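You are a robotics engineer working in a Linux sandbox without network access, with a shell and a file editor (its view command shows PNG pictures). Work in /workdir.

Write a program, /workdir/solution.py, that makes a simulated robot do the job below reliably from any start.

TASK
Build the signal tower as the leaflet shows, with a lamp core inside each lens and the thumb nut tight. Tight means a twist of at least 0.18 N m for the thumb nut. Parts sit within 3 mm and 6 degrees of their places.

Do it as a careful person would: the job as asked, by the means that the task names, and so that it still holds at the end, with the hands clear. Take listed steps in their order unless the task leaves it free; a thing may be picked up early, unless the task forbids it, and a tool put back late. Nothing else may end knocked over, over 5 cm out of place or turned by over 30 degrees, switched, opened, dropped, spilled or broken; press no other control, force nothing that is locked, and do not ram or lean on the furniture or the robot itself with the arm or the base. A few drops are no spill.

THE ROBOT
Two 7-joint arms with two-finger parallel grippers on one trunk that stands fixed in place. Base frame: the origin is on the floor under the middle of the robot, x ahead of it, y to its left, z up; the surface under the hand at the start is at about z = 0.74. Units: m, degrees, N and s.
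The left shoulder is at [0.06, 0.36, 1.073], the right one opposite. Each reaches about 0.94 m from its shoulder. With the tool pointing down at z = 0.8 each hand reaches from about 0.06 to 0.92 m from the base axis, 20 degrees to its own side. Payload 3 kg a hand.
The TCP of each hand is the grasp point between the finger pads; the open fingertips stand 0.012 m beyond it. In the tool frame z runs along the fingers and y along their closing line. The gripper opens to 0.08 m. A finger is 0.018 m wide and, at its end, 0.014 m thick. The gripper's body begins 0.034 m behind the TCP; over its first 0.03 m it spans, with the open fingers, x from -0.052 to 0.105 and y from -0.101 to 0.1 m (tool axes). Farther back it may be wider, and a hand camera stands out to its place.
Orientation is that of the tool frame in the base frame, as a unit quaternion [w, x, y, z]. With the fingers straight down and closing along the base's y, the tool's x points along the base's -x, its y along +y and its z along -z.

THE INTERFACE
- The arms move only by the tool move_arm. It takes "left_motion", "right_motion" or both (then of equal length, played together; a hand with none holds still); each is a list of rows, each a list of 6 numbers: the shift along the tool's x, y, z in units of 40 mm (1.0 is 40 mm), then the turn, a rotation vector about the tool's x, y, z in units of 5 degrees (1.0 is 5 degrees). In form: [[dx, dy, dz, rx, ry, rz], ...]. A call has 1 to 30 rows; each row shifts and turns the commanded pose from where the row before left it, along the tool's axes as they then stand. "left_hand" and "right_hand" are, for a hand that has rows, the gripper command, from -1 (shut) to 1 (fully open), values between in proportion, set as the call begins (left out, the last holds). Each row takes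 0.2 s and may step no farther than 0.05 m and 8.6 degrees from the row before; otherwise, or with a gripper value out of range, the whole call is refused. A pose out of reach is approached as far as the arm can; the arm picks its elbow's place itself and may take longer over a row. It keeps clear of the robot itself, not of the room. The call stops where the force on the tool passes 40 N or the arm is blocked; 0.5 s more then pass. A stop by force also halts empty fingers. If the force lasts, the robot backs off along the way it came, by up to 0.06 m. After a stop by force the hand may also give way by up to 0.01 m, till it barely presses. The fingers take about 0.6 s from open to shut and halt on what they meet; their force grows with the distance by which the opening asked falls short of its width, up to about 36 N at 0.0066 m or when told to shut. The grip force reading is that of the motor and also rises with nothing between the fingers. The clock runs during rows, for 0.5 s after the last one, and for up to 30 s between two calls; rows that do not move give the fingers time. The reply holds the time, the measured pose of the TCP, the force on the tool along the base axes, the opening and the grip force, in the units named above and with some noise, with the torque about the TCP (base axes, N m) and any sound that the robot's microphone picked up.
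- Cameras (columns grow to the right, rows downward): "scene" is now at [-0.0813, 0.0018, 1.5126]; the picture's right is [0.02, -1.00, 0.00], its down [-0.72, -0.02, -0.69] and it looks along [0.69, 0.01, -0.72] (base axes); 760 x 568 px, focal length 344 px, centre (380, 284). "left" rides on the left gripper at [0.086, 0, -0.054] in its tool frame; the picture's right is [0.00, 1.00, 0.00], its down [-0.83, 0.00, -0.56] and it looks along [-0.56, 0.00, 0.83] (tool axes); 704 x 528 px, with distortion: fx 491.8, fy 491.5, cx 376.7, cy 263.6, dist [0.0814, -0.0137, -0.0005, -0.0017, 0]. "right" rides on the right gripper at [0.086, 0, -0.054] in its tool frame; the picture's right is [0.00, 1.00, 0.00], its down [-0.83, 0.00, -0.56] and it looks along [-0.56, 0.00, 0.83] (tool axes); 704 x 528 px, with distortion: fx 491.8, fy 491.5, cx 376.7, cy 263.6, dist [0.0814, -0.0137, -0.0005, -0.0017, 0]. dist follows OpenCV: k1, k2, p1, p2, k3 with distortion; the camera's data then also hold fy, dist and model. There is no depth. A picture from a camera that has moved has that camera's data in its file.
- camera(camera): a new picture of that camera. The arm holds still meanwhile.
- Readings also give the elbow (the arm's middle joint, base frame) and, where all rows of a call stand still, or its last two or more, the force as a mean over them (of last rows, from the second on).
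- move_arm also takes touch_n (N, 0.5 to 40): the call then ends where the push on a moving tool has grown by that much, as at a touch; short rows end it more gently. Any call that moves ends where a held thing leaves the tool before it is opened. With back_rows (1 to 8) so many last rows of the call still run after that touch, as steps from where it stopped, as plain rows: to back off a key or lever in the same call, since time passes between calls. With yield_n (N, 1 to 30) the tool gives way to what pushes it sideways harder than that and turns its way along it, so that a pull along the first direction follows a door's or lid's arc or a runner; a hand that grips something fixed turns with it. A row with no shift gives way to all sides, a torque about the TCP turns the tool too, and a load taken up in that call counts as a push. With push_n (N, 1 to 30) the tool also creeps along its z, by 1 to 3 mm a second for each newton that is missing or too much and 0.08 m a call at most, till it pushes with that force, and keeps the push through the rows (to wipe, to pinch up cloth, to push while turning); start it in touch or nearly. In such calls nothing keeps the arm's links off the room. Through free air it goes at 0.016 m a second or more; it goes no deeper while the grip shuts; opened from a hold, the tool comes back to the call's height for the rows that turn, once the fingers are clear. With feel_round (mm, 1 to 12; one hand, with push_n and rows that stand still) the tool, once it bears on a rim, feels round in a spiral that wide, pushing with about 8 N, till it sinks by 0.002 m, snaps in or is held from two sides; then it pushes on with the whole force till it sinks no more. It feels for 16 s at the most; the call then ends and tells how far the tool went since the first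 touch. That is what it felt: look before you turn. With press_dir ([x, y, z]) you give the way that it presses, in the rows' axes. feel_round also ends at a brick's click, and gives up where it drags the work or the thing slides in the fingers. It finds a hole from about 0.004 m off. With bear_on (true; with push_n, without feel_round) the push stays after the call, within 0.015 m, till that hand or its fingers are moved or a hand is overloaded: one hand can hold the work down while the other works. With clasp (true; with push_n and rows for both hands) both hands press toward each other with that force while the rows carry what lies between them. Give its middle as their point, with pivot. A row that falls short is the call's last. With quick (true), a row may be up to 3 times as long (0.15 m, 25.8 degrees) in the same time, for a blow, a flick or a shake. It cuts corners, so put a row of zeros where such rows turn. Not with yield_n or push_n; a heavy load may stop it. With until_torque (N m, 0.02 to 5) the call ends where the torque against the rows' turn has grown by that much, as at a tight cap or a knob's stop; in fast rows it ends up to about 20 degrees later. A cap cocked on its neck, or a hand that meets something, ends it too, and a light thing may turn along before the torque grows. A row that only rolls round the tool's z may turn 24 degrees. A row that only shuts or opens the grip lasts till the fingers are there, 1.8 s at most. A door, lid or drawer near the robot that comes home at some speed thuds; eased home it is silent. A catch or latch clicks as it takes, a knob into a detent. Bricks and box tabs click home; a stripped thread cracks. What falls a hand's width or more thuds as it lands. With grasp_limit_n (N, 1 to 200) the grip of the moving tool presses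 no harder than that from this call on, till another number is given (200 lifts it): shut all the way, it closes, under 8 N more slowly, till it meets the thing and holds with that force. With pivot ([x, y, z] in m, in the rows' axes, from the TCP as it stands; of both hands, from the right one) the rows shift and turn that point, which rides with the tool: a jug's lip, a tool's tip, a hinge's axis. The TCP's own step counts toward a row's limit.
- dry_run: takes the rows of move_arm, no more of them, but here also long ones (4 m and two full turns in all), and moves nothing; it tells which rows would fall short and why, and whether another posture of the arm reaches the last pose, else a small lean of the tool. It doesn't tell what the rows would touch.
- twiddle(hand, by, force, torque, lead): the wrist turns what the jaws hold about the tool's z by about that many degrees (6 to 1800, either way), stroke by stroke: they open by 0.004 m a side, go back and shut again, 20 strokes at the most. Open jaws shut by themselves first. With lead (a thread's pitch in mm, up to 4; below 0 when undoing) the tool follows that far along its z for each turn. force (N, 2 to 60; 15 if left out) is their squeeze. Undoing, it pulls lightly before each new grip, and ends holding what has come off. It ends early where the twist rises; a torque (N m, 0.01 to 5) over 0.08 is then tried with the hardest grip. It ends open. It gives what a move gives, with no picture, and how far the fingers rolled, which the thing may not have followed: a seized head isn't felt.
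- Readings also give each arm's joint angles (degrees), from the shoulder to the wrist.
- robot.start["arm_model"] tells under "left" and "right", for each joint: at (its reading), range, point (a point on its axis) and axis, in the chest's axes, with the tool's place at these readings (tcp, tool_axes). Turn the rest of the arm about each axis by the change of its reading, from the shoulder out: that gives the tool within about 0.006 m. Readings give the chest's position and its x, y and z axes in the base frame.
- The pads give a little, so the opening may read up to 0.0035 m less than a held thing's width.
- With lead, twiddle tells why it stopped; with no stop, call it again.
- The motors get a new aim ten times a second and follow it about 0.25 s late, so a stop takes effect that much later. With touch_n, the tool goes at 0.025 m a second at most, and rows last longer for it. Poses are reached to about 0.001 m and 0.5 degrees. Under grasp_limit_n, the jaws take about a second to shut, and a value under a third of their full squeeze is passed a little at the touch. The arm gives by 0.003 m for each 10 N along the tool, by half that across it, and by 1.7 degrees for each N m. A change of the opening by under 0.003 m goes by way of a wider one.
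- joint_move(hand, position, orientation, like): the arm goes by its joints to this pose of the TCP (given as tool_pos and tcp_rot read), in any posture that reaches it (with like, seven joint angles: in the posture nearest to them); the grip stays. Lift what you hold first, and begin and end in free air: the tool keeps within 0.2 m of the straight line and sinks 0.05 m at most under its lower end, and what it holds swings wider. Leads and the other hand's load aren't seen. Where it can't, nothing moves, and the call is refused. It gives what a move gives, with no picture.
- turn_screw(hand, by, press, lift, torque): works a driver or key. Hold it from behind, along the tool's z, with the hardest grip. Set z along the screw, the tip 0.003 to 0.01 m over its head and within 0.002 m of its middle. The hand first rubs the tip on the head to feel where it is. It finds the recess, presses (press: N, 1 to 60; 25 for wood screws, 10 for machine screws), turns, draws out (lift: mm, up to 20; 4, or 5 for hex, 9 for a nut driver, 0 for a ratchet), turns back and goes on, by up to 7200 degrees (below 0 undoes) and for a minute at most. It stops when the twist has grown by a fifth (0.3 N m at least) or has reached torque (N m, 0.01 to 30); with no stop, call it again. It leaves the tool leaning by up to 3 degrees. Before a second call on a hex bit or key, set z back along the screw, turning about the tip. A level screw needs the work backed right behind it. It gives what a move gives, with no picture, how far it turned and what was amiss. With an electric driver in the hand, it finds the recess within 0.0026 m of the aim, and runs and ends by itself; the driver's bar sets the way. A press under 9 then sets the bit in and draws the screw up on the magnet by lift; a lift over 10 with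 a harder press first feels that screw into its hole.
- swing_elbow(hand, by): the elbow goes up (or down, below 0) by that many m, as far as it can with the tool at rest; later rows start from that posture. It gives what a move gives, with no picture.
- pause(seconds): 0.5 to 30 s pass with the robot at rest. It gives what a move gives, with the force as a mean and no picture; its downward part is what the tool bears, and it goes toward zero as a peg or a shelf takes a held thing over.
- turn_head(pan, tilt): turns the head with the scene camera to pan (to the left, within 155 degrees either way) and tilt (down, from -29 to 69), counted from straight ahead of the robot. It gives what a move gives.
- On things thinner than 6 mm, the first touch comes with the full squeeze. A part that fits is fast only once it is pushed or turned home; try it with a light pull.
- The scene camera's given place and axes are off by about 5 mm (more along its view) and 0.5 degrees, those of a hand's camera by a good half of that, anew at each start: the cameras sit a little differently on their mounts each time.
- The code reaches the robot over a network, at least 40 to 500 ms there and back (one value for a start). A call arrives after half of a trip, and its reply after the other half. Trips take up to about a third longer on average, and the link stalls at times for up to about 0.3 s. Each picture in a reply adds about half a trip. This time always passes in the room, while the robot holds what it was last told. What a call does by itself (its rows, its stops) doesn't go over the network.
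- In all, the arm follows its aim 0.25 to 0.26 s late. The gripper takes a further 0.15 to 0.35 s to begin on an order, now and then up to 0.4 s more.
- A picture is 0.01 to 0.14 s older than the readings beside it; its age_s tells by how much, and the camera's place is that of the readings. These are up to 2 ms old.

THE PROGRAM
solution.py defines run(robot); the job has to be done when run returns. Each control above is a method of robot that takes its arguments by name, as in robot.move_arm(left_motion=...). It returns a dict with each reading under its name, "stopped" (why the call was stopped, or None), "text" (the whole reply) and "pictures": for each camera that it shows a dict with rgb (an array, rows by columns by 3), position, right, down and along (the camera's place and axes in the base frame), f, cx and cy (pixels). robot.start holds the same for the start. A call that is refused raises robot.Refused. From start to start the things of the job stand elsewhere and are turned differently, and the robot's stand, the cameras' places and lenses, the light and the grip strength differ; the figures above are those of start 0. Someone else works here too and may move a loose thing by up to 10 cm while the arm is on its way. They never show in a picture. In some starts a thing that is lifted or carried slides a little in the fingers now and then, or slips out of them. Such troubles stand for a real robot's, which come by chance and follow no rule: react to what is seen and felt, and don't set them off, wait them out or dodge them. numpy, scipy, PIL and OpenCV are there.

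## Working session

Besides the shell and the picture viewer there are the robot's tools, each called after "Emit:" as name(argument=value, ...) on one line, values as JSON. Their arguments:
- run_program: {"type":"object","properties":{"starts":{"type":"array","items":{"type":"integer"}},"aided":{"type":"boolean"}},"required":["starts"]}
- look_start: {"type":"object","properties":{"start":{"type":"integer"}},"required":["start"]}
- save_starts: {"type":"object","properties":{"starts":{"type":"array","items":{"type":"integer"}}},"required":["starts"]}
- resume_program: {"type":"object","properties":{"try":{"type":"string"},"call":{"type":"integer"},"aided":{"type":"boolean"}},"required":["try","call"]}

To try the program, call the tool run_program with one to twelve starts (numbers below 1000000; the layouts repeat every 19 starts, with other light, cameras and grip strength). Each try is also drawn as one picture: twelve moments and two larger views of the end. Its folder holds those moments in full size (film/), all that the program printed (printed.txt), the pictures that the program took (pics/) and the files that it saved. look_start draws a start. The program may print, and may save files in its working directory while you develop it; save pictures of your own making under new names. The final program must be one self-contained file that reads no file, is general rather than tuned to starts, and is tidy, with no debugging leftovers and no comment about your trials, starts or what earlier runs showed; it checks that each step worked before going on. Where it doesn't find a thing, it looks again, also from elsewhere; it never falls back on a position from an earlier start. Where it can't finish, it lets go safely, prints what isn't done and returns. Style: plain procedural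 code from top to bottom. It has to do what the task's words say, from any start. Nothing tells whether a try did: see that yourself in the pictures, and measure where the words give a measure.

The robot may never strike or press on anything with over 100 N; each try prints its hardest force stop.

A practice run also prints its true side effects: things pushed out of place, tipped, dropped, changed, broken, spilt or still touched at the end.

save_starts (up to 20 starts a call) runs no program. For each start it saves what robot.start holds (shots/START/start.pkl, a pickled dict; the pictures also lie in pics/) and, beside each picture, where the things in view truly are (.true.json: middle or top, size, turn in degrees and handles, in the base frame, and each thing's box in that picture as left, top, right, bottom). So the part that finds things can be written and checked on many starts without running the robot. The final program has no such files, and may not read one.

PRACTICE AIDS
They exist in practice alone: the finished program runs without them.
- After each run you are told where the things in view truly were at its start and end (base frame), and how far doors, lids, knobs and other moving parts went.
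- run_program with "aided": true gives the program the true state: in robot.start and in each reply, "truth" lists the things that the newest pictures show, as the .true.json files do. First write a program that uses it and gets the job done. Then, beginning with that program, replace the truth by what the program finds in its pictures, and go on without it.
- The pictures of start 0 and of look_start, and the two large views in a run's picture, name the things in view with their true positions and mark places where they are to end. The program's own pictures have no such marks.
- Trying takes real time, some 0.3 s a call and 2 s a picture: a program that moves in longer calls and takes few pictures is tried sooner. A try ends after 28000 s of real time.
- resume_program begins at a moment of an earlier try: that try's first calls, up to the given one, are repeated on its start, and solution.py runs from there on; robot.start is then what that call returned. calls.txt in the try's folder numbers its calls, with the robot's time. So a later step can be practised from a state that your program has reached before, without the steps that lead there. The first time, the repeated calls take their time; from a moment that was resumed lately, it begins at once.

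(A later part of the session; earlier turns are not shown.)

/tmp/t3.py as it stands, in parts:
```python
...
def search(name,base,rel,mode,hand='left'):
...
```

```bash
cd /workdir; cat src/50_work.py src/90_run.py; cat dev/trace.py dev/build.sh dev/resume.py dev/lib.py
```

```text
# ---------------------------------------------------------------- taking a part and putting it down

def height_of(job, hand):
    return tool_pose(job, hand)[0][2]


def close_on(job, hand, name, place):
    """Grips the upright part that stands between the fingers, and notes how it lies in the hand."""
    gap = set_grip(job, hand, 0)
    if not -0.004 < gap - size_of(name)[0] < 0.002:
        raise Trouble("the %s is not properly between the fingers" % name)
    at, axes = tool_pose(job, hand)
    job["held"] = {"name": name, "hand": hand, "pose": (axes.T @ (place - at) * [1, 0, 1], axes.T)}


def pick(job, plan, name):
    """Takes a last look at a loose part and grips it. Returns False if it proves to be the other kind of disc."""
    hand, part = plan["hand"], plan["part"]
    place, axes = grip_pose(name, part["place"], plan["heading"], plan["lean"])
    travel(job, hand, place + 0.045 * UP, axes, opening=opening_for(name), deeper=0.045)
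    view = look(job, hand)
    kinds = [kind for kind in ("divider disc", "top cover") if kind != name and name in ("divider disc", "top cover")]
    fits = {kind: fit_shape([view], SHAPES[kind], upright(part["place"]), freedom_of(0.005, 0.0007), 0.007)
            for kind in [name] + kinds}
    kind = max(fits, key=lambda kind: fits[kind][1])
    (seen, _), score = fits[kind]
    trace(job, "last look", {"moved": (seen - part["place"]) / MM, "scores": [round(f[1], 2) for f in fits.values()]})  #D
    if score < 0.6:
        raise Trouble("the %s is no longer where it was" % name)
    if kind != name:
        part.update(name=kind, scores={kind: score})
        return False
    shift = (seen - part["place"] + reading_offset(job, hand, view)) * [1, 1, 0]
    settle(job, hand, place + shift + 0.04 * UP, axes, 0.003, 1)
    if not follow(job, hand, [(place + shift + 0.002 * UP, axes)], touch_n=5):
        raise Trouble("the hand met something beside the %s" % name)
    settle(job, hand, place + shift, axes, 0.5 * MM if name == "thumb nut" else 1.2 * MM, 3)
    close_on(job, hand, name, part["place"] + shift)
    job["loose"] = [other for other in job["loose"] if other is not part]
    return True


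def close_shape(name):
    """A part's shape in the hand or on the rod, where other pale things may adjoin it."""
    shape = SHAPES[name]
    return {**shape, "colour": None} if shape["colour"] in ("white", "grey") else shape


def measure_held(job, view):
    """Measures anew how the part lies in the hand, where it may have slid; returns whether that worked."""
    held, (at, axes) = job["held"], view["tool"]
    shape = {**close_shape(held["name"]), "bore": [(22.3, 0)] * held["name"].endswith("lens")}
    start = at + axes @ held["pose"][0], axes @ held["pose"][1]
    up, across = start[1][:, 2], axes[:, 1]
    ways = np.zeros((4, 6))
    ways[:3, :3] = np.cross(across, up), across, up
    ways[3] = np.concatenate([np.cross(across, start[0] - at), across])
    pose, score = fit_shape([view], shape, start, ways * np.array([[2], [1], [1], [25]]) * MM, 0.003)
    trace(job, "in hand", {"score": score, "shift": axes.T @ (pose[0] - start[0]) / MM, "tilt": np.degrees(Rotation.from_matrix(pose[1] @ start[1].T).as_rotvec() @ across)})  #D
    if score < 0.7:
        guesses = [shifted(start, np.array([ahead * MM, 0, rise * MM, np.radians(tilt)]) @ ways)
                   for ahead, rise, tilt in [(0, 0, 0), (0, -4, 0), (0, -8, 0), (4, 0, 0), (-4, 0, 0), (4, -4, 0),
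                                             (-4, -4, 0), (0, 0, 12), (0, 0, -12), (0, -4, 15), (0, -4, -15)]]
        fits = [fit_shape([view], shape, guess, ways * np.array([[4], [1], [4], [150]]) * MM, 0.003) for guess in guesses]
        pose, score = max([(pose, score)] + [fit for fit in fits if fit[1] > score + 0.12], key=lambda fit: fit[1])
        trace(job, "in hand wide", {"score": score, "shift": axes.T @ (pose[0] - start[0]) / MM, "tilt": np.degrees(Rotation.from_matrix(pose[1] @ start[1].T).as_rotvec() @ across)})  #D
    if score > 0.45:
        held["pose"] = axes.T @ (pose[0] - at), axes.T @ pose[1]
    return score > 0.45


def holding_pose(job, heading, place):
    """The tool's pose, at this heading, that holds the part upright with its underside at a place."""
    offset, axes = job["held"]["pose"]
    axes = tool_axes(heading, np.degrees(np.arctan2(axes[0, 2], -axes[2, 2])))
    return place - axes @ offset, axes


def put_down(job, heading, spot):
    """Stands the held part on a free spot of the table."""
    name, hand = job["held"]["name"], job["held"]["hand"]
    travel(job, hand, *holding_pose(job, heading, spot + 0.045 * UP), deeper=0.045)
    measure_held(job, look(job, hand))
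    follow(job, hand, [holding_pose(job, heading, spot - 0.004 * UP)], touch_n=3)
    set_grip(job, hand, opening_for(name))
    job["loose"].append({"name": name, "place": spot, "scores": {name: 1.0}})


def fetch(job, name, seat):
    """Takes a part of this kind into a hand that can bring it to the rod; returns the heading to use there."""
    for _ in range(6):
        plan = plan_for(job, name, seat)
        if plan is None:
            break
        trace(job, "plan " + name, {**plan, "at": plan["part"]["place"]})  #D
        if pick(job, plan, name):
            if "spot" not in plan:
                return plan["goal heading"]
            put_down(job, plan["goal heading"], plan["spot"])
    raise Trouble("no %s was found where a hand can take it" % name)


# ---------------------------------------------------------------- work at the rod

def sight_rod(job, hand, view, hiding=()):
    """The rod's foot as this view shows it."""
    foot, stack = job["foot"][hand], ([(25.5, 36), (25.5, job["stack"] / MM)], upright(job["foot"][hand]))
    spread, values = np.array([0.5, 0.5, 0.3]) * MM, np.zeros(3)
    for reach in 4, 2:
        found = match_tower(view, foot + values * spread, reach, hiding=[stack, *hiding])
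        values = solve(lambda x: np.concatenate([misfit(view, upright(foot + x * spread), pairs) for pairs in found]),
                       0.3 * np.concatenate([pairs["weight"] for pairs in found]), values, 0.6)
    trace(job, "rod", {"shift": values * spread / MM, "points": [int((p["weight"] > 0.3).sum()) for p in found], "agree": [round(float(agreement(view, upright(foot + values * spread), p)), 2) for p in found]})  #D
    return foot + values * spread


def line_up(job, heading, clear, deeper=0.0):
    """Holds the part over the rod and measures both; returns the rod's foot in the terms of the readings."""
    held = job["held"]
    hand = held["hand"]
    travel(job, hand, *holding_pose(job, heading, job["foot"][hand] + (ROD_TOP + clear) * UP), deeper=deeper)
    view = look(job, hand)
    if not measure_held(job, view):
        raise Trouble("the %s lies oddly in the hand" % held["name"])
    at, axes = view["tool"]
    body = SHAPES[held["name"]]["outline"], (at + axes @ held["pose"][0], axes @ held["pose"][1])
    hiding = [] if held["name"].endswith("lens") else [body]
    return sight_rod(job, hand, view, hiding) + reading_offset(job, hand, view)


def underside(job):
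    """The height of the held part's underside over the table."""
    at, axes = tool_pose(job, job["held"]["hand"])
    return (at + axes @ job["held"]["pose"][0])[2] - job["table"]


def thread_part(job, heading, seat):
    """Slips the held part over the rod, takes it down as far as the hand can go and lets it slide home."""
    name, hand = job["held"]["name"], job["held"]["hand"]
    for nudge in (0, 0), (0, 0), (1.3, 0), (-1.3, 0), (0, 1.3), (0, -1.3):
        foot = line_up(job, heading, 0.032) + turn("z", heading) @ np.append(nudge, 0) * MM
        place, axes = holding_pose(job, heading, foot + (ROD_TOP + 0.003) * UP)
        settle(job, hand, place, axes, 0.6 * MM, 4)
        lowest = max(foot[2] + ROD_TOP - 0.029, holding_pose(job, heading, foot + (seat - 0.002) * UP)[0][2])
        follow(job, hand, [(np.append(place[:2], lowest), axes)], touch_n=6)
        trace(job, "threaded", {"under tip": (ROD_TOP - underside(job)) / MM})  #D
        if underside(job) < ROD_TOP - (0.004 if name == "thumb nut" else 0.016):
            set_grip(job, hand, opening_for(name))
            return
    raise Trouble("the %s would not go over the rod" % name)


def seat_lens(job, heading, seat):
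    """Lowers the held lens round the rod and its lamp core until it stands."""
    name, hand = job["held"]["name"], job["held"]["hand"]
    foot = line_up(job, heading, 0.022, ROD_TOP + 0.022 - seat)
    back = -0.005 * turn("z", heading)[:, 0]
    settle(job, hand, *holding_pose(job, heading, foot + back + (ROD_TOP + 0.005) * UP), 0.0015, 2)
    if not follow(job, hand, [holding_pose(job, heading, foot + back + (seat + 0.008) * UP)], touch_n=5):
        raise Trouble("the %s met something on its way down" % name)
    view = look(job, hand)
    measure_held(job, view)
    foot = sight_rod(job, hand, view) + reading_offset(job, hand, view)
    settle(job, hand, *holding_pose(job, heading, foot + (seat + 0.006) * UP), 0.6 * MM)
    follow(job, hand, [holding_pose(job, heading, foot + (seat - 0.004) * UP)], touch_n=3)
    trace(job, "lens down", {"over seat": (underside(job) - seat) / MM})  #D
    set_grip(job, hand, opening_for(name))
    shift_by(job, hand, 1.6 * back)


def fit_on_rod(views, name, home):
    """The pose of a part that was put on the rod, looked for at its home first, and the fit's score."""
    lens = name.endswith("lens")
    freedom = freedom_of(0.003, 0.001, 2) if lens else freedom_of(0.0005, 0.003, 2)
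    best = fit_shape(views, close_shape(name), upright(home), freedom, 0.003)
    if best[1] < 0.65:
        if lens:
            shifts = np.concatenate([circle(5, 1.5, 6), circle(10, 2, 10)])
        else:
            shifts = np.outer(np.arange(0.004, TABLE_Z + ROD_TOP - home[2] + 0.004, 0.004), UP)
        freedom = freedom_of(0.004, 0.002, 5) if lens else freedom
        fits = [fit_shape(views, close_shape(name), upright(home + shift), freedom, 0.003) for shift in shifts]
        best = max([best] + fits, key=lambda fit: fit[1] - 0.08 * (fit is not best))
    return best


def is_home(pose, score, home):
    tilt = np.degrees(np.arccos(min(1.0, pose[1][2, 2])))
    off = pose[0] - home
    trace(None, "seat", {"score": score, "off": off / MM, "tilt": tilt})  #D
    return score > 0.55 and np.linalg.norm(off[:2]) < 0.002 and abs(off[2]) < 0.0025 and tilt < 4


def glance(job, hand, name, seat):
    """Whether the part that this hand has just let go is seen at its home."""
    shift_by(job, hand, UP * max(0.0, job["table"] + seat + size_of(name)[1] + 0.03 - height_of(job, hand)))
    view = look(job, hand)
    home = sight_rod(job, hand, view, [(SHAPES[name]["outline"], upright(job["foot"][hand] + seat * UP))]) + seat * UP
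    return is_home(*fit_on_rod([view], name, home), home)


def side_views(job, hand, level):
    """Two slanting views of the tower at this height, from directions well apart."""
    cloud, options = obstacles(job), []
    for heading in range(0, 360, 20):
        away = 0.8 * (safe_level(job) + 0.05 - job["table"] - level) - CAMERA_AT[0]
        place = np.append((job["tower"] + away * turn("z", heading)[:, 0])[:2], safe_level(job))
        pose = place, tool_axes(heading, 0)
        if hand_clearance(cloud, *pose, 0.08) > 0.02:
            options.append((stance(job, hand, cloud, *pose)[0], heading, pose))
    options = sorted((option for option in options if option[0] < np.inf), key=lambda option: option[:2])
    apart = [option for option in options if np.cos(np.radians(option[1] - options[0][1])) < 0.3]
    views = []
    for _, _, pose in options[:1] + (apart or options[1:])[:1]:
        travel(job, hand, *pose, opening=0.08)
        views.append(look(job, hand))
    return views


def inspect(job, name, seat):
    """Looks at the tower from two sides; returns the part's pose on it, or None, and whether it is home."""
    hand = min(HANDS, key=lambda hand: np.linalg.norm(shoulder_of(job, hand) - job["tower"]))
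    home = job["foot"][hand] + seat * UP
    pose, score = fit_on_rod(side_views(job, hand, seat + size_of(name)[1]), name, home)
    return pose if score > 0.55 else None, is_home(pose, score, home)


def face_nut(job, hand, seat):
    """Looks at the nut on the rod and centres the open fingers on it; returns how far it has yet to go down."""
    view, home = look(job, hand), job["foot"][hand] + seat * UP
    pose, score = fit_on_rod([view], "thumb nut", home)
    trace(job, "nut", {"score": score, "off": (pose[0] - home) / MM})  #D
    if score < 0.5:
        raise Trouble("the thumb nut is not on the rod")
    above = max(0.0, pose[0][2] - home[2])
    place = home + UP * (above + size_of("thumb nut")[1]) + reading_offset(job, hand, view)
    axes = tool_pose(job, hand)[1]
    heading, unwind = np.degrees(np.arctan2(axes[1, 0], axes[0, 0])), max(0, -50 - job["now"][hand + "_joint angles"][6])
    follow(job, hand, [(place, tool_axes(heading + unwind * share, 0)) for share in (0.5, 1)])
    settle(job, hand, place, tool_axes(heading + unwind, 0), 0.001, 2)
    return above


def twist_nut(job, hand):
    """Turns the nut on in small steps with the hardest grip; returns the greatest twist that it bore."""
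    set_grip(job, hand, 0, 200)
    rest, most = np.mean([command(job, "pause", seconds=0.5)[hand + "_torque"][2] for _ in range(2)]), 0.0
    for _ in range(20):
        rows = [[0, 0, 0, 0, 0, 0.25]] * 4 + [[0] * 6] * 3
        reply = command(job, "move_arm", **{hand + "_motion": rows}, until_torque=NUT_TORQUE)
        most = max(most, abs(reply[hand + "_torque"][2] - rest))
        if most > NUT_TORQUE:
            break
    set_grip(job, hand, opening_for("thumb nut"))
    return most


def tighten_nut(job, hand, seat):
    """Turns the nut that stands on the rod's end down until it is tight on the cover."""
    above = face_nut(job, hand, seat)
    for _ in range(7):
        twist = 0.0
        if above > 0.0002:
            by = min(1800, 360 * above / MM + 120)
            stopped = command(job, "twiddle", hand=hand, by=by, force=25, torque=0.07, lead=1)["stopped"]
            above = face_nut(job, hand, seat)
            if not stopped and above > 0.0002:
                continue
        twist = twist_nut(job, hand)
        above = face_nut(job, hand, seat)
        if twist > 0.2 and above < 0.0015:
            return
        if twist > 0.2:
            command(job, "twiddle", hand=hand, by=-360, force=40, lead=-1)
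        above = max(above, 0.0003)
    raise Trouble("the thumb nut did not get tight")


# ---------------------------------------------------------------- the job

def let_go(job, name):
    """Stands a held part on the table, opens the hands and lifts them."""
    if job["held"]:
        hand, cloud = job["held"]["hand"], obstacles(job)
        axes = holding_pose(job, 0, job["tower"])[1]
        lean = np.degrees(np.arctan2(axes[2, 0], -axes[2, 2]))
        for spot in free_spots(job, cloud):
            heading = best_stance(job, hand, name, spot, lean, cloud)[1]
            if heading is not None:
                put_down(job, heading, spot)
                break
    for hand in job["out"]:
        set_grip(job, hand, max(opening_for(name), job["now"][hand + "_finger_gap"]))
        shift_by(job, hand, UP * max(0.0, safe_level(job) - height_of(job, hand)))


def place_part(job, name, seat):
    """Fetches a part and puts it on the tower; returns whether it is then seen at its home."""
    heading = fetch(job, name, seat)
    hand = job["held"]["hand"]
    job["near tower"] = True
    if name.endswith("lens"):
        seat_lens(job, heading, seat)
    else:
        thread_part(job, heading, seat)
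    if name == "thumb nut":
        tighten_nut(job, hand, seat)
    return glance(job, hand, name, seat)


def add_part(job, index):
    """Does one step of the leaflet, with further attempts where it fails."""
    name, seat = STEPS[index]
    job["near tower"] = False
    for attempt in range(4):
        try:
            if attempt:
                let_go(job, name)
                if job["near tower"]:
                    pose, home = inspect(job, name, seat)
                    if home:
                        return
                    if pose is not None:
                        break
                survey(job, [view for _, view in overview(job, attempt - 1)], sorted(dict(STEPS[index:])))
            if place_part(job, name, seat):
                return
        except (Trouble, job["robot"].Refused) as trouble:
            print("Step %d, %s: %s" % (index + 1, name, trouble))
    raise Trouble("the %s could not be put in place" % name)


def new_job(robot):
    return {"robot": robot, "now": robot.start, "arm_model": robot.start["arm_model"],
            "chest": np.array(robot.start["chest position"]), "mount": {hand: np.zeros(6) for hand in HANDS},
            "foot": {}, "table": TABLE_Z, "tower": None, "stack": 0.04, "loose": [], "surroundings": np.zeros((0, 3)),
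            "out": set(), "held": None}


def build(job, first):
    try:
        for index in range(first, len(STEPS)):
            checkpoint(job, index)  #D
            add_part(job, index)
            job["stack"] = max(job["stack"], STEPS[index][1] + size_of(STEPS[index][0])[1])
    except Trouble as trouble:
        print("Not done:", trouble)
        let_go(job, STEPS[index][0])
    for hand in job["out"].copy():
        park(job, hand)


def run(robot):
    job = new_job(robot)
    views = find_base(job)
    for hand in HANDS:
        calibrate(job, hand, [view for owner, view in views if owner == hand])
    survey(job, [remount(view, job["mount"][hand]) for hand, view in views], sorted(dict(STEPS)))
    build(job, 0)


LAST = []


def trace(job, what, data):
    if job is None:
        job = LAST[0]
    LAST[:] = [job]
    now = job["now"]
    if what in ("move_arm", "twiddle", "pause", "joint_move", "swing_elbow"):
        hands = [h for h in HANDS if h + "_motion" in data or data.get("hand") == h] or list(job["out"])[:1] or ["left"]
        h = hands[0]; p, R = tool_pose(job, h)
        extra = {k: (round(v, 3) if isinstance(v, float) else v) for k, v in data.items() if not k.endswith("motion")}
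        heard = [l for l in now["text"].split("\n") if not l.startswith(("left joints", "right joints", "left_", "right_", "time", "chest", "head", "stopped"))]
        print("  %6.1f %s %s n=%d p=%s hd=%.0f ln=%.1f gap=%.1f F=%s T=%s q=%s %s %s %s" % (now["time"], what[:4], h[0], len(data.get(h + "_motion", [])), np.round(p * 1000, 1).tolist(),
              np.degrees(np.arctan2(R[0, 1], -R[1, 1])), np.degrees(np.arctan2(R[2, 0], -R[2, 2])), now[h + "_finger_gap"] * 1000, now[h + "_contact_force"], now[h + "_torque"][2],
              np.round(now[h + "_joint angles"]).astype(int).tolist(), extra or "", ("STOP " + now["stopped"][:110]) if now["stopped"] else "", heard or ""))
    else:
        print("%6.1f %s %s" % (now["time"], what.upper(), " ".join("%s=%s" % (k, np.round(v, 3).tolist() if isinstance(v, (np.ndarray, float)) else v) for k, v in data.items() if k != "part")))


def checkpoint(job, index):
    import pickle
    print("===== step", index, STEPS[index][0])
    pickle.dump({k: v for k, v in job.items() if k not in ("robot", "now")}, open("job%02d.pkl" % index, "wb"))
#!/bin/bash
# build.sh dev|final
cd /workdir
if [ "$1" = final ]; then cat src/[0-9]*.py | grep -v '#D$' > solution.py; else cat src/[0-9]*.py dev/trace.py $2 > solution.py; fi
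python -m pyflakes solution.py 2>/dev/null; python -c "import ast;ast.parse(open('/workdir/solution.py').read())"; wc -l solution.py
# resume.py RUN STEP [extra.py]  -> builds solution.py that continues at that step; prints the call number
import sys,base64,zlib,re,subprocess
run,step=sys.argv[1],int(sys.argv[2])
blob=base64.b64encode(zlib.compress(open(f'/workdir/runs/{run}/job{step:02d}.pkl','rb').read())).decode()
extra=open(sys.argv[3]).read() if len(sys.argv)>3 else 'def resumed(job):\n    build(job, %d)\n'%step
open('/tmp/res.py','w').write(f'''
def run(robot):
    import pickle, zlib, base64
    job = new_job(robot); job.update(pickle.loads(zlib.decompress(base64.b64decode("{blob}"))))
    resumed(job)
'''+extra)
subprocess.run(['/workdir/dev/build.sh','dev','/tmp/res.py'])
L=open(f'/workdir/runs/{run}/printed.txt').read().split('===== step %d '%step)[0].strip().split('\n')
print(L[-3:]); t=float(L[-1].split()[0])
for l in open(f'/workdir/runs/{run}/calls.txt'):
    w=l.split()
    if w and w[0].isdigit() and t-1<float(w[1])<t+6: print(l.strip())
import os; os.environ['OPENBLAS_NUM_THREADS']='1'; os.environ['OMP_NUM_THREADS']='1'
import glob, json, pickle, time, sys, os
_src=''.join(open(f).read() for f in sorted(glob.glob('/workdir/src/[0-9]*.py')))
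exec(compile(_src,'/workdir/dev/_all.py','exec')); open('/workdir/dev/_all.py','w').write(_src)
def trace(job,w,d): pass
cv2.setNumThreads(1); np.set_printoptions(precision=4,suppress=True,linewidth=170)
def loadpic(path):
    c=json.load(open(path[:-4]+'.json')); c['rgb']=cv2.imread(path)[:,:,::-1].copy(); return c
def loadview(path,mount=np.zeros(6)): return make_view(loadpic(path),np.array(mount,float))
def draw(view,items,crop=None,scale=1,size=None):
    """items: (name,pose)"""
    im=np.clip(view['rgb'],0,255); im=(255*(im/255)**0.75).astype(np.uint8)
    x0=y0=0
    if crop is not None:
        uv=project(view,items[0][1][0]+items[0][1][1][:,2]*0.012); r=int(crop*492/np.linalg.norm(items[0][1][0]-view['at']))
        x0,y0=int(uv[0])-r,int(uv[1])-r
        im=cv2.warpAffine(im,np.float32([[1,0,-x0],[0,1,-y0]]),(2*r,2*r)); scale=size/(2*r)
    im=cv2.resize(im,None,fx=scale,fy=scale,interpolation=cv2.INTER_CUBIC) if size is None else cv2.resize(im,(size,size),interpolation=cv2.INTER_CUBIC)
    for name,pose in items:
        for pr in match_shape(view,SHAPES[name],pose,2.5):
            uv=project(view,pose[0]+pr['points']@pose[1].T); e=misfit(view,pose,pr)
            for p,d,w in zip(uv,e,pr['weight']):
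                q=((p-[x0,y0]+0.5)*scale-0.5)
                cv2.circle(im,(int(q[0]*16),int(q[1]*16)),14,(255,255,0) if abs(d)<1.2 and w>0.3 else (255,0,255),-1,cv2.LINE_AA,4)
    return im[::-1,::-1,::-1].copy()
def sheet(ims,cols,path='/tmp/a.png'):
    ims=list(ims)
    while len(ims)%cols: ims.append(ims[0]*0)
    cv2.imwrite(path,np.vstack([np.hstack(ims[i:i+cols]) for i in range(0,len(ims),cols)]))
def caption(im,t):
    for i,l in enumerate(str(t).split('\n')): cv2.putText(im,l,(3,12+13*i),0,0.4,(0,255,255),1)
    return im
def plan_map(job,scale=900):
    c=obstacles(job); c=c[np.argsort(c[:,2])]; im=np.full((int(0.8*scale),int(1.4*scale),3),255,np.uint8)
    px=lambda p:(int((job['tower'][1]+0.7-p[1])*scale),int((job['tower'][0]+0.45-p[0])*scale))
    for p in job['spots']: cv2.circle(im,px(p),2,(200,200,200),-1)
    lut=cv2.applyColorMap(np.arange(256,dtype=np.uint8)[None],cv2.COLORMAP_TURBO)[0]
    for p in c: cv2.circle(im,px(p),max(1,scale//250),lut[int(np.clip((p[2]-0.74)/0.3,0,1)*255)].tolist(),-1)
    return im
def pics_at(r,tag):
    """pictures belonging to trace lines with this tag: (step name, time, file)"""
    calls=[l.split() for l in open(f'runs/{r}/calls.txt') if l.split() and l.split()[0].isdigit()]
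    cams=[float(w[1]) for w in calls if w[3]=='camera']
    files=sorted(f for f in glob.glob(f'runs/{r}/pics/*.png') if '/000_' not in f)
    assert len(files)==len(cams),(len(files),len(cams))
    out=[]
    for l in open(f'runs/{r}/printed.txt'):
        if l.startswith('====='): step=l.strip().split(' ',3)[3]
        if tag in l and 'WIDE' not in l:
            t=float(l.split()[0]); out.append((step,t,files[int(np.searchsorted(cams,t-0.01))]))
    return out
```

```bash
cd /workdir; for s in 4 6 7 8 9 10 11 12 13 14 15 18; do echo "#### $s"; grep -E "^Step|Not done|WIDE|PLAN" runs/011_start$s/printed.txt | cut -c1-170; tail -1 runs/011_start$s/calls.txt | cut -c1-100; done | grep -v "PLAN" 
```

```text
#### 4
Step 7, lamp core: no lamp core was found where a hand can take it
Step 7, lamp core: no lamp core was found where a hand can take it
Step 7, lamp core: no lamp core was found where a hand can take it
Step 7, lamp core: no lamp core was found where a hand can take it
Not done: the lamp core could not be put in place
172 355.3 s move_arm
#### 6
Step 7, lamp core: no lamp core was found where a hand can take it
Step 7, lamp core: no lamp core was found where a hand can take it
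Step 7, lamp core: no lamp core was found where a hand can take it
Step 7, lamp core: no lamp core was found where a hand can take it
Not done: the lamp core could not be put in place
174 354.9 s move_arm
#### 7
275 727.1 s move_arm
#### 8
Step 11, thumb nut: the thumb nut did not get tight
333 919.6 s move_arm
#### 9
Step 8, red lens: the hand met something beside the red lens
Step 8, red lens: the left hand met something
Step 8, red lens: the left hand met something
Step 8, red lens: the left hand met something
Not done: the red lens could not be put in place
209 420.4 s move_arm
#### 10
 148.0 IN HAND WIDE score=0.691 shift=[-0.391, 0.157, 0.343] tilt=0.223
Step 11, thumb nut: the thumb nut did not get tight
330 989.6 s move_arm
#### 11
 181.7 IN HAND WIDE score=0.675 shift=[0.502, 0.142, -0.776] tilt=-0.298
Step 7, lamp core: no lamp core was found where a hand can take it
Step 7, lamp core: no lamp core was found where a hand can take it
Step 7, lamp core: no lamp core was found where a hand can take it
Step 7, lamp core: the lamp core is no longer where it was
Not done: the lamp core could not be put in place
194 426.9 s move_arm
#### 12
Step 6, divider disc: no divider disc was found where a hand can take it
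Step 11, thumb nut: the thumb nut did not get tight
409 1032.4 s move_arm
#### 13
 266.9 IN HAND WIDE score=0.641 shift=[-0.4, 0.023, -0.152] tilt=0.213
Step 11, thumb nut: the thumb nut did not get tight
378 826.7 s move_arm
#### 14
 218.2 IN HAND WIDE score=0.818 shift=[3.307, -0.007, 4.715] tilt=13.72
Step 11, thumb nut: the thumb nut did not get tight
359 935.4 s move_arm
#### 15
 186.5 IN HAND WIDE score=0.757 shift=[0.348, -0.012, -1.677] tilt=-0.31
Step 7, lamp core: no lamp core was found where a hand can take it
Step 7, lamp core: no lamp core was found where a hand can take it
Step 7, lamp core: no lamp core was found where a hand can take it
Step 7, lamp core: no lamp core was found where a hand can take it
Not done: the lamp core could not be put in place
179 356.4 s move_arm
#### 18
 299.2 IN HAND WIDE score=0.692 shift=[-0.259, -0.155, 0.403] tilt=0.133
Step 11, thumb nut: the thumb nut did not get tight
350 921.5 s move_arm
```

```bash
cd /workdir; sed -n '/===== step 10/,$p' runs/011_start14/printed.txt | cut -c1-260 | head -70
```

```text
===== step 10 thumb nut
 370.5 PLAN THUMB NUT cost=411.81 hand=left lean=0 heading=100 goal heading=110 at=[0.679, 0.206, 0.739]
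   373.3 move l n=6 p=[677.8, 203.1, 976.7] hd=100 ln=-0.1 gap=43.1 F=[-0.2, 0.2, 0.7] T=0.01 q=[-11, 23, 28, 104, -13, 56, -58] {'left_hand': 0.08}  
   375.0 join l n=0 p=[678.0, 203.1, 976.9] hd=100 ln=-0.4 gap=43.1 F=[0.3, 0.2, 0.3] T=-0.01 q=[14, 21, 0, 104, 0, 55, -66] {'hand': 'left', 'position': [0.6778, 0.2031, 0.9767], 'orientation': [0.0, 0.643, 0.766, -0.002], 'like': [14.195596259508363, 20.6905
   377.0 move l n=7 p=[679.7, 207.1, 799.9] hd=100 ln=0.1 gap=43.1 F=[-1.1, 0.4, 0.0] T=-0.02 q=[13, 38, 1, 106, -1, 35, -65]   
 377.0 LAST LOOK moved=[-0.87, -0.953, 0.098] scores=[0.94]
   378.3 move l n=2 p=[678.4, 204.7, 794.5] hd=100 ln=0.1 gap=43.1 F=[0.7, 0.5, 0.2] T=-0.01 q=[13, 39, 1, 106, -1, 35, -65]   
 378.3 SETTLED tries=1 left=[-0.337, 0.692, 0.162]
   380.6 move l n=2 p=[676.9, 203.6, 757.0] hd=100 ln=0.1 gap=43.1 F=[-0.3, -0.3, 0.7] T=0.0 q=[14, 43, 1, 105, -2, 32, -65] {'touch_n': 5}  
   381.6 move l n=2 p=[678.6, 206.3, 754.8] hd=100 ln=0.2 gap=43.1 F=[-0.1, 0.1, 0.0] T=0.0 q=[13, 44, 1, 105, -1, 32, -65]   
   382.6 move l n=2 p=[678.6, 206.3, 754.9] hd=100 ln=0.2 gap=43.1 F=[0.1, -1.2, -0.1] T=0.04 q=[13, 44, 1, 105, -1, 32, -65]   
   383.5 move l n=2 p=[677.3, 206.2, 754.8] hd=100 ln=0.2 gap=43.1 F=[-0.1, -0.5, -0.4] T=-0.01 q=[13, 44, 1, 105, -1, 32, -65]   
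 383.5 SETTLED tries=3 left=[0.763, -0.808, -0.138]
   385.2 move l n=1 p=[677.3, 206.2, 754.8] hd=100 ln=0.2 gap=25.4 F=[0.6, 0.2, 0.1] T=-0.01 q=[13, 44, 1, 105, -1, 32, -65] {'grasp_limit_n': 20.0, 'left_hand': -1.0}  
   388.0 move l n=11 p=[697.7, 126.9, 979.9] hd=110 ln=0.2 gap=25.4 F=[0.2, 0.5, 0.2] T=0.02 q=[20, 28, 1, 93, 0, 59, -50]   
 388.0 IN HAND score=0.868 shift=[0.504, -0.002, -0.373] tilt=0.357
 388.0 ROD shift=[-0.071, -0.286, 0.002] points=[69, 0, 0] agree=[0.72, 0.0, 0.0]
   389.6 move l n=3 p=[697.8, 126.1, 946.5] hd=110 ln=0.2 gap=25.4 F=[0.0, 0.1, 0.2] T=0.04 q=[20, 30, 1, 95, -1, 55, -50]   
   390.5 move l n=2 p=[697.9, 124.8, 947.4] hd=110 ln=0.2 gap=25.4 F=[-0.6, 0.6, -0.6] T=-0.02 q=[20, 30, 1, 94, -1, 56, -50]   
 390.5 SETTLED tries=2 left=[0.13, 0.438, 0.235]
   391.9 move l n=2 p=[697.9, 125.3, 937.1] hd=110 ln=-0.2 gap=25.2 F=[-0.7, -0.2, 0.2] T=0.03 q=[19, 31, 1, 96, 0, 54, -50] {'touch_n': 6} STOP stopped in row 1 (left hand): the force on the tool changed by as much as was asked; the commanded pose now li 
 391.9 THREADED under tip=7.321
   393.1 move l n=1 p=[697.7, 126.3, 937.2] hd=110 ln=-0.2 gap=43.3 F=[0.5, 1.1, 0.8] T=-0.03 q=[19, 30, 1, 96, 0, 54, -50] {'grasp_limit_n': 20.0, 'left_hand': 0.08}  
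 393.1 NUT score=0.787 off=[-0.098, -0.295, 6.31]
   394.7 move l n=3 p=[698.9, 124.4, 936.8] hd=110 ln=-0.2 gap=43.3 F=[0.2, -0.2, 0.8] T=-0.02 q=[19, 31, 1, 95, 0, 54, -50]   
   395.7 move l n=2 p=[697.9, 124.3, 936.9] hd=110 ln=-0.2 gap=43.3 F=[0.6, -0.4, 1.0] T=-0.01 q=[19, 31, 1, 95, 0, 54, -50]   
 395.7 SETTLED tries=1 left=[0.175, 0.827, 0.575]
   461.6 twid l n=0 p=[698.7, 124.4, 935.1] hd=130 ln=0.8 gap=40.2 F=[0.0, 0.6, -0.3] T=-0.03 q=[15, 32, 6, 94, -4, 55, -27] {'hand': 'left', 'by': 1800, 'force': 25, 'torque': 0.07, 'lead': 1}  ['fingers rolled: 520.0', 'strokes: 10']
 461.6 NUT score=0.868 off=[-0.192, -0.202, 5.075]
   463.3 move l n=3 p=[698.3, 124.6, 936.2] hd=130 ln=0.1 gap=40.2 F=[-0.3, -0.5, -0.2] T=0.01 q=[15, 31, 6, 95, -4, 54, -27]   
 463.3 SETTLED tries=0 left=[0.088, 0.608, -0.097]
   538.3 twid l n=0 p=[698.0, 125.2, 933.5] hd=71 ln=0.6 gap=40.2 F=[-0.1, 0.1, -0.1] T=-0.03 q=[4, 32, 19, 95, -13, 55, -81] {'hand': 'left', 'by': 1800, 'force': 25, 'torque': 0.07, 'lead': 1}  ['fingers rolled: 601.0', 'strokes: 11']
 538.3 NUT score=0.788 off=[-0.323, -0.193, 3.353]
   540.4 move l n=5 p=[697.6, 123.5, 933.6] hd=102 ln=0.1 gap=40.2 F=[0.3, -0.2, 1.0] T=0.02 q=[8, 32, 14, 95, -9, 54, -52]   
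   541.4 move l n=2 p=[699.0, 125.4, 933.7] hd=102 ln=0.1 gap=40.2 F=[0.5, -0.7, 0.1] T=-0.03 q=[8, 32, 14, 95, -9, 54, -53]   
 541.4 SETTLED tries=1 left=[-0.813, -0.384, 0.678]
   608.6 twid l n=0 p=[698.1, 125.7, 932.2] hd=66 ln=0.6 gap=39.8 F=[-0.3, 0.1, 0.1] T=0.03 q=[2, 33, 21, 95, -15, 54, -85] {'hand': 'left', 'by': np.float64(1327.038), 'force': 25, 'torque': 0.07, 'lead': 1}  ['fingers rolled: 577.0', 'strokes: 10']
 608.6 NUT score=0.678 off=[-0.475, -0.29, 1.69]
   611.0 move l n=7 p=[698.4, 124.9, 932.6] hd=101 ln=-0.2 gap=39.8 F=[0.0, -0.4, -1.0] T=0.0 q=[7, 32, 16, 95, -10, 54, -53]   
 611.0 SETTLED tries=0 left=[-0.254, 0.258, 0.185]
   667.1 twid l n=0 p=[698.1, 125.6, 931.8] hd=68 ln=-0.4 gap=39.8 F=[1.0, 0.7, -0.1] T=0.02 q=[2, 33, 21, 95, -14, 55, -84] {'hand': 'left', 'by': np.float64(728.321), 'force': 25, 'torque': 0.07, 'lead': 1} STOP the twist at the wrist rose to the torque aske
 667.1 NUT score=0.67 off=[-0.454, -0.005, 0.448]
   669.4 move l n=7 p=[698.0, 126.1, 931.9] hd=102 ln=0.0 gap=39.8 F=[0.3, 0.9, -0.4] T=0.02 q=[7, 32, 16, 95, -10, 54, -52]   
 669.4 SETTLED tries=0 left=[0.311, -0.888, -0.024]
   670.6 move l n=1 p=[697.8, 126.0, 932.0] hd=102 ln=0.0 gap=24.7 F=[-1.1, 0.4, -0.6] T=-0.01 q=[7, 32, 16, 95, -10, 54, -52] {'grasp_limit_n': 200, 'left_hand': -1.0}  
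   671.7 paus l n=0 p=[697.8, 126.0, 932.0] hd=102 ln=0.0 gap=24.7 F=[-1.7, 0.4, 0.5] T=-0.02 q=[7, 32, 16, 95, -10, 54, -52] {'seconds': 0.5}  
   672.8 paus l n=0 p=[697.8, 126.0, 932.0] hd=102 ln=0.0 gap=24.7 F=[-1.8, 0.0, 0.6] T=-0.06 q=[7, 32, 16, 95, -10, 54, -52] {'seconds': 0.5}  
   675.2 move l n=7 p=[697.9, 125.6, 932.0] hd=97 ln=0.1 gap=25.1 F=[-0.4, 2.0, 1.6] T=0.06 q=[6, 32, 16, 95, -11, 54, -56] {'until_torque': 0.26}  
   677.1 move l n=7 p=[698.0, 125.6, 931.9] hd=92 ln=0.1 gap=25.1 F=[-1.8, 3.8, 3.0] T=0.06 q=[6, 32, 17, 95, -11, 54, -61] {'until_torque': 0.26}  
   679.3 move l n=7 p=[698.0, 125.5, 931.9] hd=87 ln=0.2 gap=25.1 F=[-0.1, 2.4, 0.8] T=0.04 q=[5, 33, 18, 95, -12, 55, -66] {'until_torque': 0.26}  
   681.3 move l n=7 p=[698.0, 125.5, 931.9] hd=82 ln=0.2 gap=25.1 F=[-0.1, 0.8, 3.0] T=0.09 q=[4, 33, 19, 95, -13, 55, -70] {'until_torque': 0.26}  
   683.3 move l n=7 p=[698.0, 125.5, 931.9] hd=77 ln=-0.1 gap=25.1 F=[-0.5, 2.3, 0.5] T=0.07 q=[3, 33, 20, 95, -13, 54, -75] {'until_torque': 0.26}  
   685.2 move l n=7 p=[698.0, 125.5, 931.9] hd=72 ln=0.0 gap=25.1 F=[-2.1, 3.3, 4.0] T=0.07 q=[3, 33, 21, 95, -14, 55, -80] {'until_torque': 0.26}  
   687.2 move l n=7 p=[698.1, 125.5, 931.9] hd=67 ln=0.0 gap=25.1 F=[-0.2, 2.8, 0.9] T=0.04 q=[2, 33, 22, 95, -14, 55, -84] {'until_torque': 0.26}  
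   689.2 move l n=7 p=[698.1, 125.5, 931.8] hd=62 ln=0.0 gap=25.1 F=[-0.3, 0.5, 0.7] T=0.08 q=[1, 33, 22, 95, -15, 55, -89] {'until_torque': 0.26}  
   692.0 move l n=7 p=[698.1, 125.5, 931.8] hd=57 ln=0.1 gap=25.1 F=[-0.8, 1.0, 0.2] T=0.02 q=[0, 33, 23, 95, -15, 55, -94] {'until_torque': 0.26}  
   695.1 move l n=7 p=[698.1, 125.4, 931.8] hd=52 ln=0.0 gap=25.1 F=[-1.7, 2.2, 0.5] T=0.06 q=[0, 34, 24, 95, -16, 55, -98] {'until_torque': 0.26}  
   697.9 move l n=7 p=[698.1, 125.4, 931.8] hd=47 ln=0.0 gap=25.1 F=[1.8, -1.4, -0.2] T=0.02 q=[-1, 34, 25, 95, -17, 55, -103] {'until_torque': 0.26}  
   700.7 move l n=7 p=[698.1, 125.4, 931.8] hd=42 ln=0.0 gap=25.1 F=[-2.5, 2.8, 1.4] T=0.03 q=[-2, 34, 26, 95, -17, 55, -108] {'until_torque': 0.26}  
   703.5 move l n=7 p=[698.1, 125.4, 931.8] hd=37 ln=0.1 gap=25.1 F=[0.5, 0.4, 2.9] T=0.06 q=[-2, 34, 27, 95, -18, 55, -112] {'until_torque': 0.26}  
   706.3 move l n=7 p=[698.1, 125.4, 931.7] hd=32 ln=0.1 gap=25.1 F=[-0.1, 0.6, -0.7] T=0.0 q=[-3, 34, 28, 95, -18, 55, -117] {'until_torque': 0.26}  
   709.0 move l n=7 p=[698.1, 125.4, 931.7] hd=27 ln=0.0 gap=25.1 F=[0.8, -0.8, -0.7] T=0.02 q=[-4, 34, 28, 95, -19, 55, -122] {'until_torque': 0.26}  
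   711.8 move l n=7 p=[698.2, 125.4, 931.7] hd=22 ln=0.1 gap=25.1 F=[-0.9, -0.1, 2.2] T=0.1 q=[-4, 35, 29, 95, -20, 56, -126] {'until_torque': 0.26}  
   714.6 move l n=7 p=[698.2, 125.3, 931.7] hd=17 ln=0.1 gap=25.1 F=[1.6, -0.4, 0.3] T=0.05 q=[-5, 35, 30, 95, -20, 56, -131] {'until_torque': 0.26}  
   717.4 move l n=7 p=[698.2, 125.3, 931.7] hd=12 ln=0.0 gap=25.1 F=[-0.5, 0.1, 1.4] T=0.02 q=[-6, 35, 31, 95, -21, 56, -136] {'until_torque': 0.26}  
   720.2 move l n=7 p=[698.2, 125.3, 931.7] hd=7 ln=0.0 gap=25.1 F=[-0.2, 0.2, 1.5] T=0.04 q=[-6, 36, 32, 95, -22, 56, -140] {'until_torque': 0.26}  
   723.0 move l n=7 p=[698.2, 125.3, 931.7] hd=2 ln=-0.2 gap=25.1 F=[-2.4, 0.9, 0.5] T=0.06 q=[-7, 36, 32, 94, -22, 56, -145] {'until_torque': 0.26}  
   724.5 move l n=1 p=[698.2, 125.3, 931.6] hd=2 ln=-0.2 gap=42.9 F=[0.0, -0.4, -1.3] T=0.02 q=[-7, 36, 33, 94, -22, 56, -145] {'grasp_limit_n': 20.0, 'left_hand': 0.08}  
 724.5 NUT score=0.675 off=[-0.499, -0.152, 0.247]
   728.0 move l n=13 p=[698.1, 125.3, 931.4] hd=96 ln=0.2 gap=42.9 F=[0.3, 0.0, 0.3] T=0.01 q=[6, 32, 16, 95, -11, 54, -57]   
```

```bash
cd /workdir; cat > dev/nutlog.sh <<'E'
#!/bin/bash
sed -n '/===== step 10/,$p' runs/$1/printed.txt | sed -n '/THREADED/,$p' | grep -E "twid|until_torque|NUT|Step|SEAT" | python3 -c "
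import sys,re
last=[]
for l in sys.stdin:
    if 'until_torque' in l:
        m=re.search(r'hd=(\S+).*T=(\S+)',l); last.append(m.group(2)+('S' if 'STOP' in l else '')); hd=m.group(1); continue
    if last: print('      twist:',' '.join(last),'hd',hd); last=[]
    if 'twid' in l:
        print('  ',l.split()[0],'twid',re.search(r'p=\[(.*?)\]',l).group(1).split(',')[2],re.search(r\"'by': (\S+)\",l).group(1)[:18], l[l.find('STOP'):][:150] if 'STOP' in l else l[l.find('[\'fing'):].strip())
    else: print(l.strip()[:100])
"
E
chmod +x dev/nutlog.sh; for s in 7 8 14; do echo "### $s"; dev/nutlog.sh 011_start$s; done
```

```text
### 7
410.7 NUT score=0.861 off=[-0.461, 0.286, 6.394]
   482.8 twid  938.4 1800, ['fingers rolled: 489.0', 'strokes: 10']
482.8 NUT score=0.868 off=[-0.459, -0.008, 4.953]
   551.6 twid  935.9 1800, ['fingers rolled: 760.0', 'strokes: 10']
551.6 NUT score=0.753 off=[-0.003, -0.424, 2.971]
   626.0 twid  932.4 np.float64(1189.44 STOP the twist at the wrist rose to the torque asked for ['fingers rolled: 862.0', 'strokes: 7']

626.0 NUT score=0.758 off=[0.259, 0.153, 0.69]
      twist: 0.04 0.03 0.06 0.04 0.05 0.03 0.01 0.02 0.03 0.07 0.08 0.06 0.05 0.02 0.1 0.05 0.09 -0.13S -0.08S -0.13S hd 88
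679.1 NUT score=0.763 off=[-0.116, -0.298, 0.061]
   702.9 twid  933.1 228.0, STOP the twist at the wrist rose to the torque asked for ['fingers rolled: 0.0', 'strokes: 2']

702.9 NUT score=0.742 off=[-0.299, 0.12, 0.353]
      twist: -0.04S -0.16S -0.07S -0.18S -0.1S -0.1S -0.14S -0.1S -0.21S hd -104
719.7 NUT score=0.675 off=[-0.487, 0.181, 0.083]
722.2 SEAT score=0.731 off=[-0.231, 0.321, -0.053] tilt=1.393
### 8
412.9 NUT score=0.919 off=[0.222, 0.201, 6.77]
   485.3 twid  937.8 1800, ['fingers rolled: 541.0', 'strokes: 10']
485.3 NUT score=0.831 off=[0.011, 0.312, 5.286]
   562.5 twid  936.8 1800, ['fingers rolled: 356.0', 'strokes: 11']
562.5 NUT score=0.783 off=[0.005, 0.233, 4.2]
   626.5 twid  932.7 np.float64(1632.07 ['fingers rolled: 730.0', 'strokes: 9']
626.5 NUT score=0.76 off=[-0.125, 0.09, 2.177]
   691.9 twid  931.3 np.float64(903.693 STOP the twist at the wrist rose to the torque asked for ['fingers rolled: 522.0', 'strokes: 8']

691.9 NUT score=0.781 off=[0.253, -0.224, 0.602]
      twist: 0.06 0.01 0.07 0.01 0.11 0.06 0.05 0.08 -0.01 -0.01 0.04 0.0 0.04 0.05 -0.01 0.09 0.11 0.02 0.01 0.02 hd 8
751.6 NUT score=0.706 off=[-0.113, -0.257, 0.524]
   768.3 twid  931.2 np.float64(308.517 STOP the twist at the wrist rose to the torque asked for ['fingers rolled: 1.0', 'strokes: 2']

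768.3 NUT score=0.644 off=[0.208, -0.223, 0.475]
      twist: -0.01 0.04 0.12 0.0 -0.17S -0.01S -0.18S -0.07S -0.13S -0.13S -0.06S -0.12S -0.16S -0.1S -0.19S -0.09S -0.14S -0.17S -0.08S -0.04S hd 77
806.9 NUT score=0.682 off=[-0.008, -0.322, 0.28]
   821.9 twid  932.2 228.0, STOP the twist at the wrist rose to the torque asked for ['fingers rolled: 0.0', 'strokes: 2']

821.9 NUT score=0.64 off=[0.237, -0.089, 0.35]
      twist: -0.18S -0.04S -0.13S -0.06S -0.2S -0.06S -0.19S -0.05S -0.24S -0.08S -0.14S -0.13S -0.19S -0.17S -0.16S -0.1S -0.15S -0.18S -0.06S -0.22S hd 96
853.4 NUT score=0.685 off=[0.346, -0.187, 0.446]
   868.0 twid  932.2 np.float64(280.412 STOP the twist at the wrist rose to the torque asked for ['fingers rolled: 0.0', 'strokes: 2']

868.0 NUT score=0.74 off=[0.261, -0.322, 0.103]
      twist: 0.01 0.02 -0.2S -0.16S -0.12S -0.16S -0.12S -0.04S -0.17S -0.15S -0.09S -0.07S -0.15S -0.16S -0.07S -0.19S -0.11S -0.23S -0.14S -0.07S hd 90
901.5 NUT score=0.712 off=[0.34, -0.161, 0.214]
Step 11, thumb nut: the thumb nut did not get tight
914.9 SEAT score=0.817 off=[0.086, -0.176, 0.11] tilt=0.33
### 14
393.1 NUT score=0.787 off=[-0.098, -0.295, 6.31]
   461.6 twid  935.1 1800, ['fingers rolled: 520.0', 'strokes: 10']
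461.6 NUT score=0.868 off=[-0.192, -0.202, 5.075]
   538.3 twid  933.5 1800, ['fingers rolled: 601.0', 'strokes: 11']
538.3 NUT score=0.788 off=[-0.323, -0.193, 3.353]
   608.6 twid  932.2 np.float64(1327.03 ['fingers rolled: 577.0', 'strokes: 10']
608.6 NUT score=0.678 off=[-0.475, -0.29, 1.69]
   667.1 twid  931.8 np.float64(728.321 STOP the twist at the wrist rose to the torque asked for ['fingers rolled: 438.0', 'strokes: 9']

667.1 NUT score=0.67 off=[-0.454, -0.005, 0.448]
      twist: 0.06 0.06 0.04 0.09 0.07 0.07 0.04 0.08 0.02 0.06 0.02 0.03 0.06 0.0 0.02 0.1 0.05 0.02 0.04 0.06 hd 2
724.5 NUT score=0.675 off=[-0.499, -0.152, 0.247]
   740.0 twid  930.9 228.0, STOP the twist at the wrist rose to the torque asked for ['fingers rolled: 1.0', 'strokes: 2']

740.0 NUT score=0.716 off=[-0.241, -0.415, 0.166]
      twist: -0.01 0.04 0.07 0.12 0.08 0.06 0.04 -0.06 0.06 0.11 0.07 -0.01 0.07 0.1 0.03 -0.07 -0.04 -0.07S -0.01S 0.08S hd 15
788.7 NUT score=0.748 off=[-0.311, 0.103, 0.227]
   803.8 twid  931.6 228.0, STOP the twist at the wrist rose to the torque asked for ['fingers rolled: 0.0', 'strokes: 2']

803.8 NUT score=0.638 off=[-0.131, -0.437, 0.001]
      twist: 0.08 0.07 0.01 0.01 0.02 0.08 0.09 0.12 0.1 0.0 0.0 -0.04 0.07 0.05 0.06 0.01 0.07 0.03 -0.01 -0.01S hd 5
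855.8 NUT score=0.67 off=[-0.459, 0.041, 0.334]
   870.9 twid  932.6 np.float64(240.194 STOP the twist at the wrist rose to the torque asked for ['fingers rolled: 0.0', 'strokes: 2']

870.9 NUT score=0.676 off=[-0.236, -0.385, 0.068]
      twist: -0.06 -0.07S 0.01S 0.01S 0.07 0.09 0.07 0.02 -0.05 0.01 0.09 0.09 0.05 0.08 0.06 -0.01 -0.03S 0.05S 0.07 0.09 hd 19
917.0 NUT score=0.758 off=[-0.55, -0.187, 0.192]
Step 11, thumb nut: the thumb nut did not get tight
930.4 SEAT score=0.839 off=[-0.067, 0.153, 0.342] tilt=1.046
```

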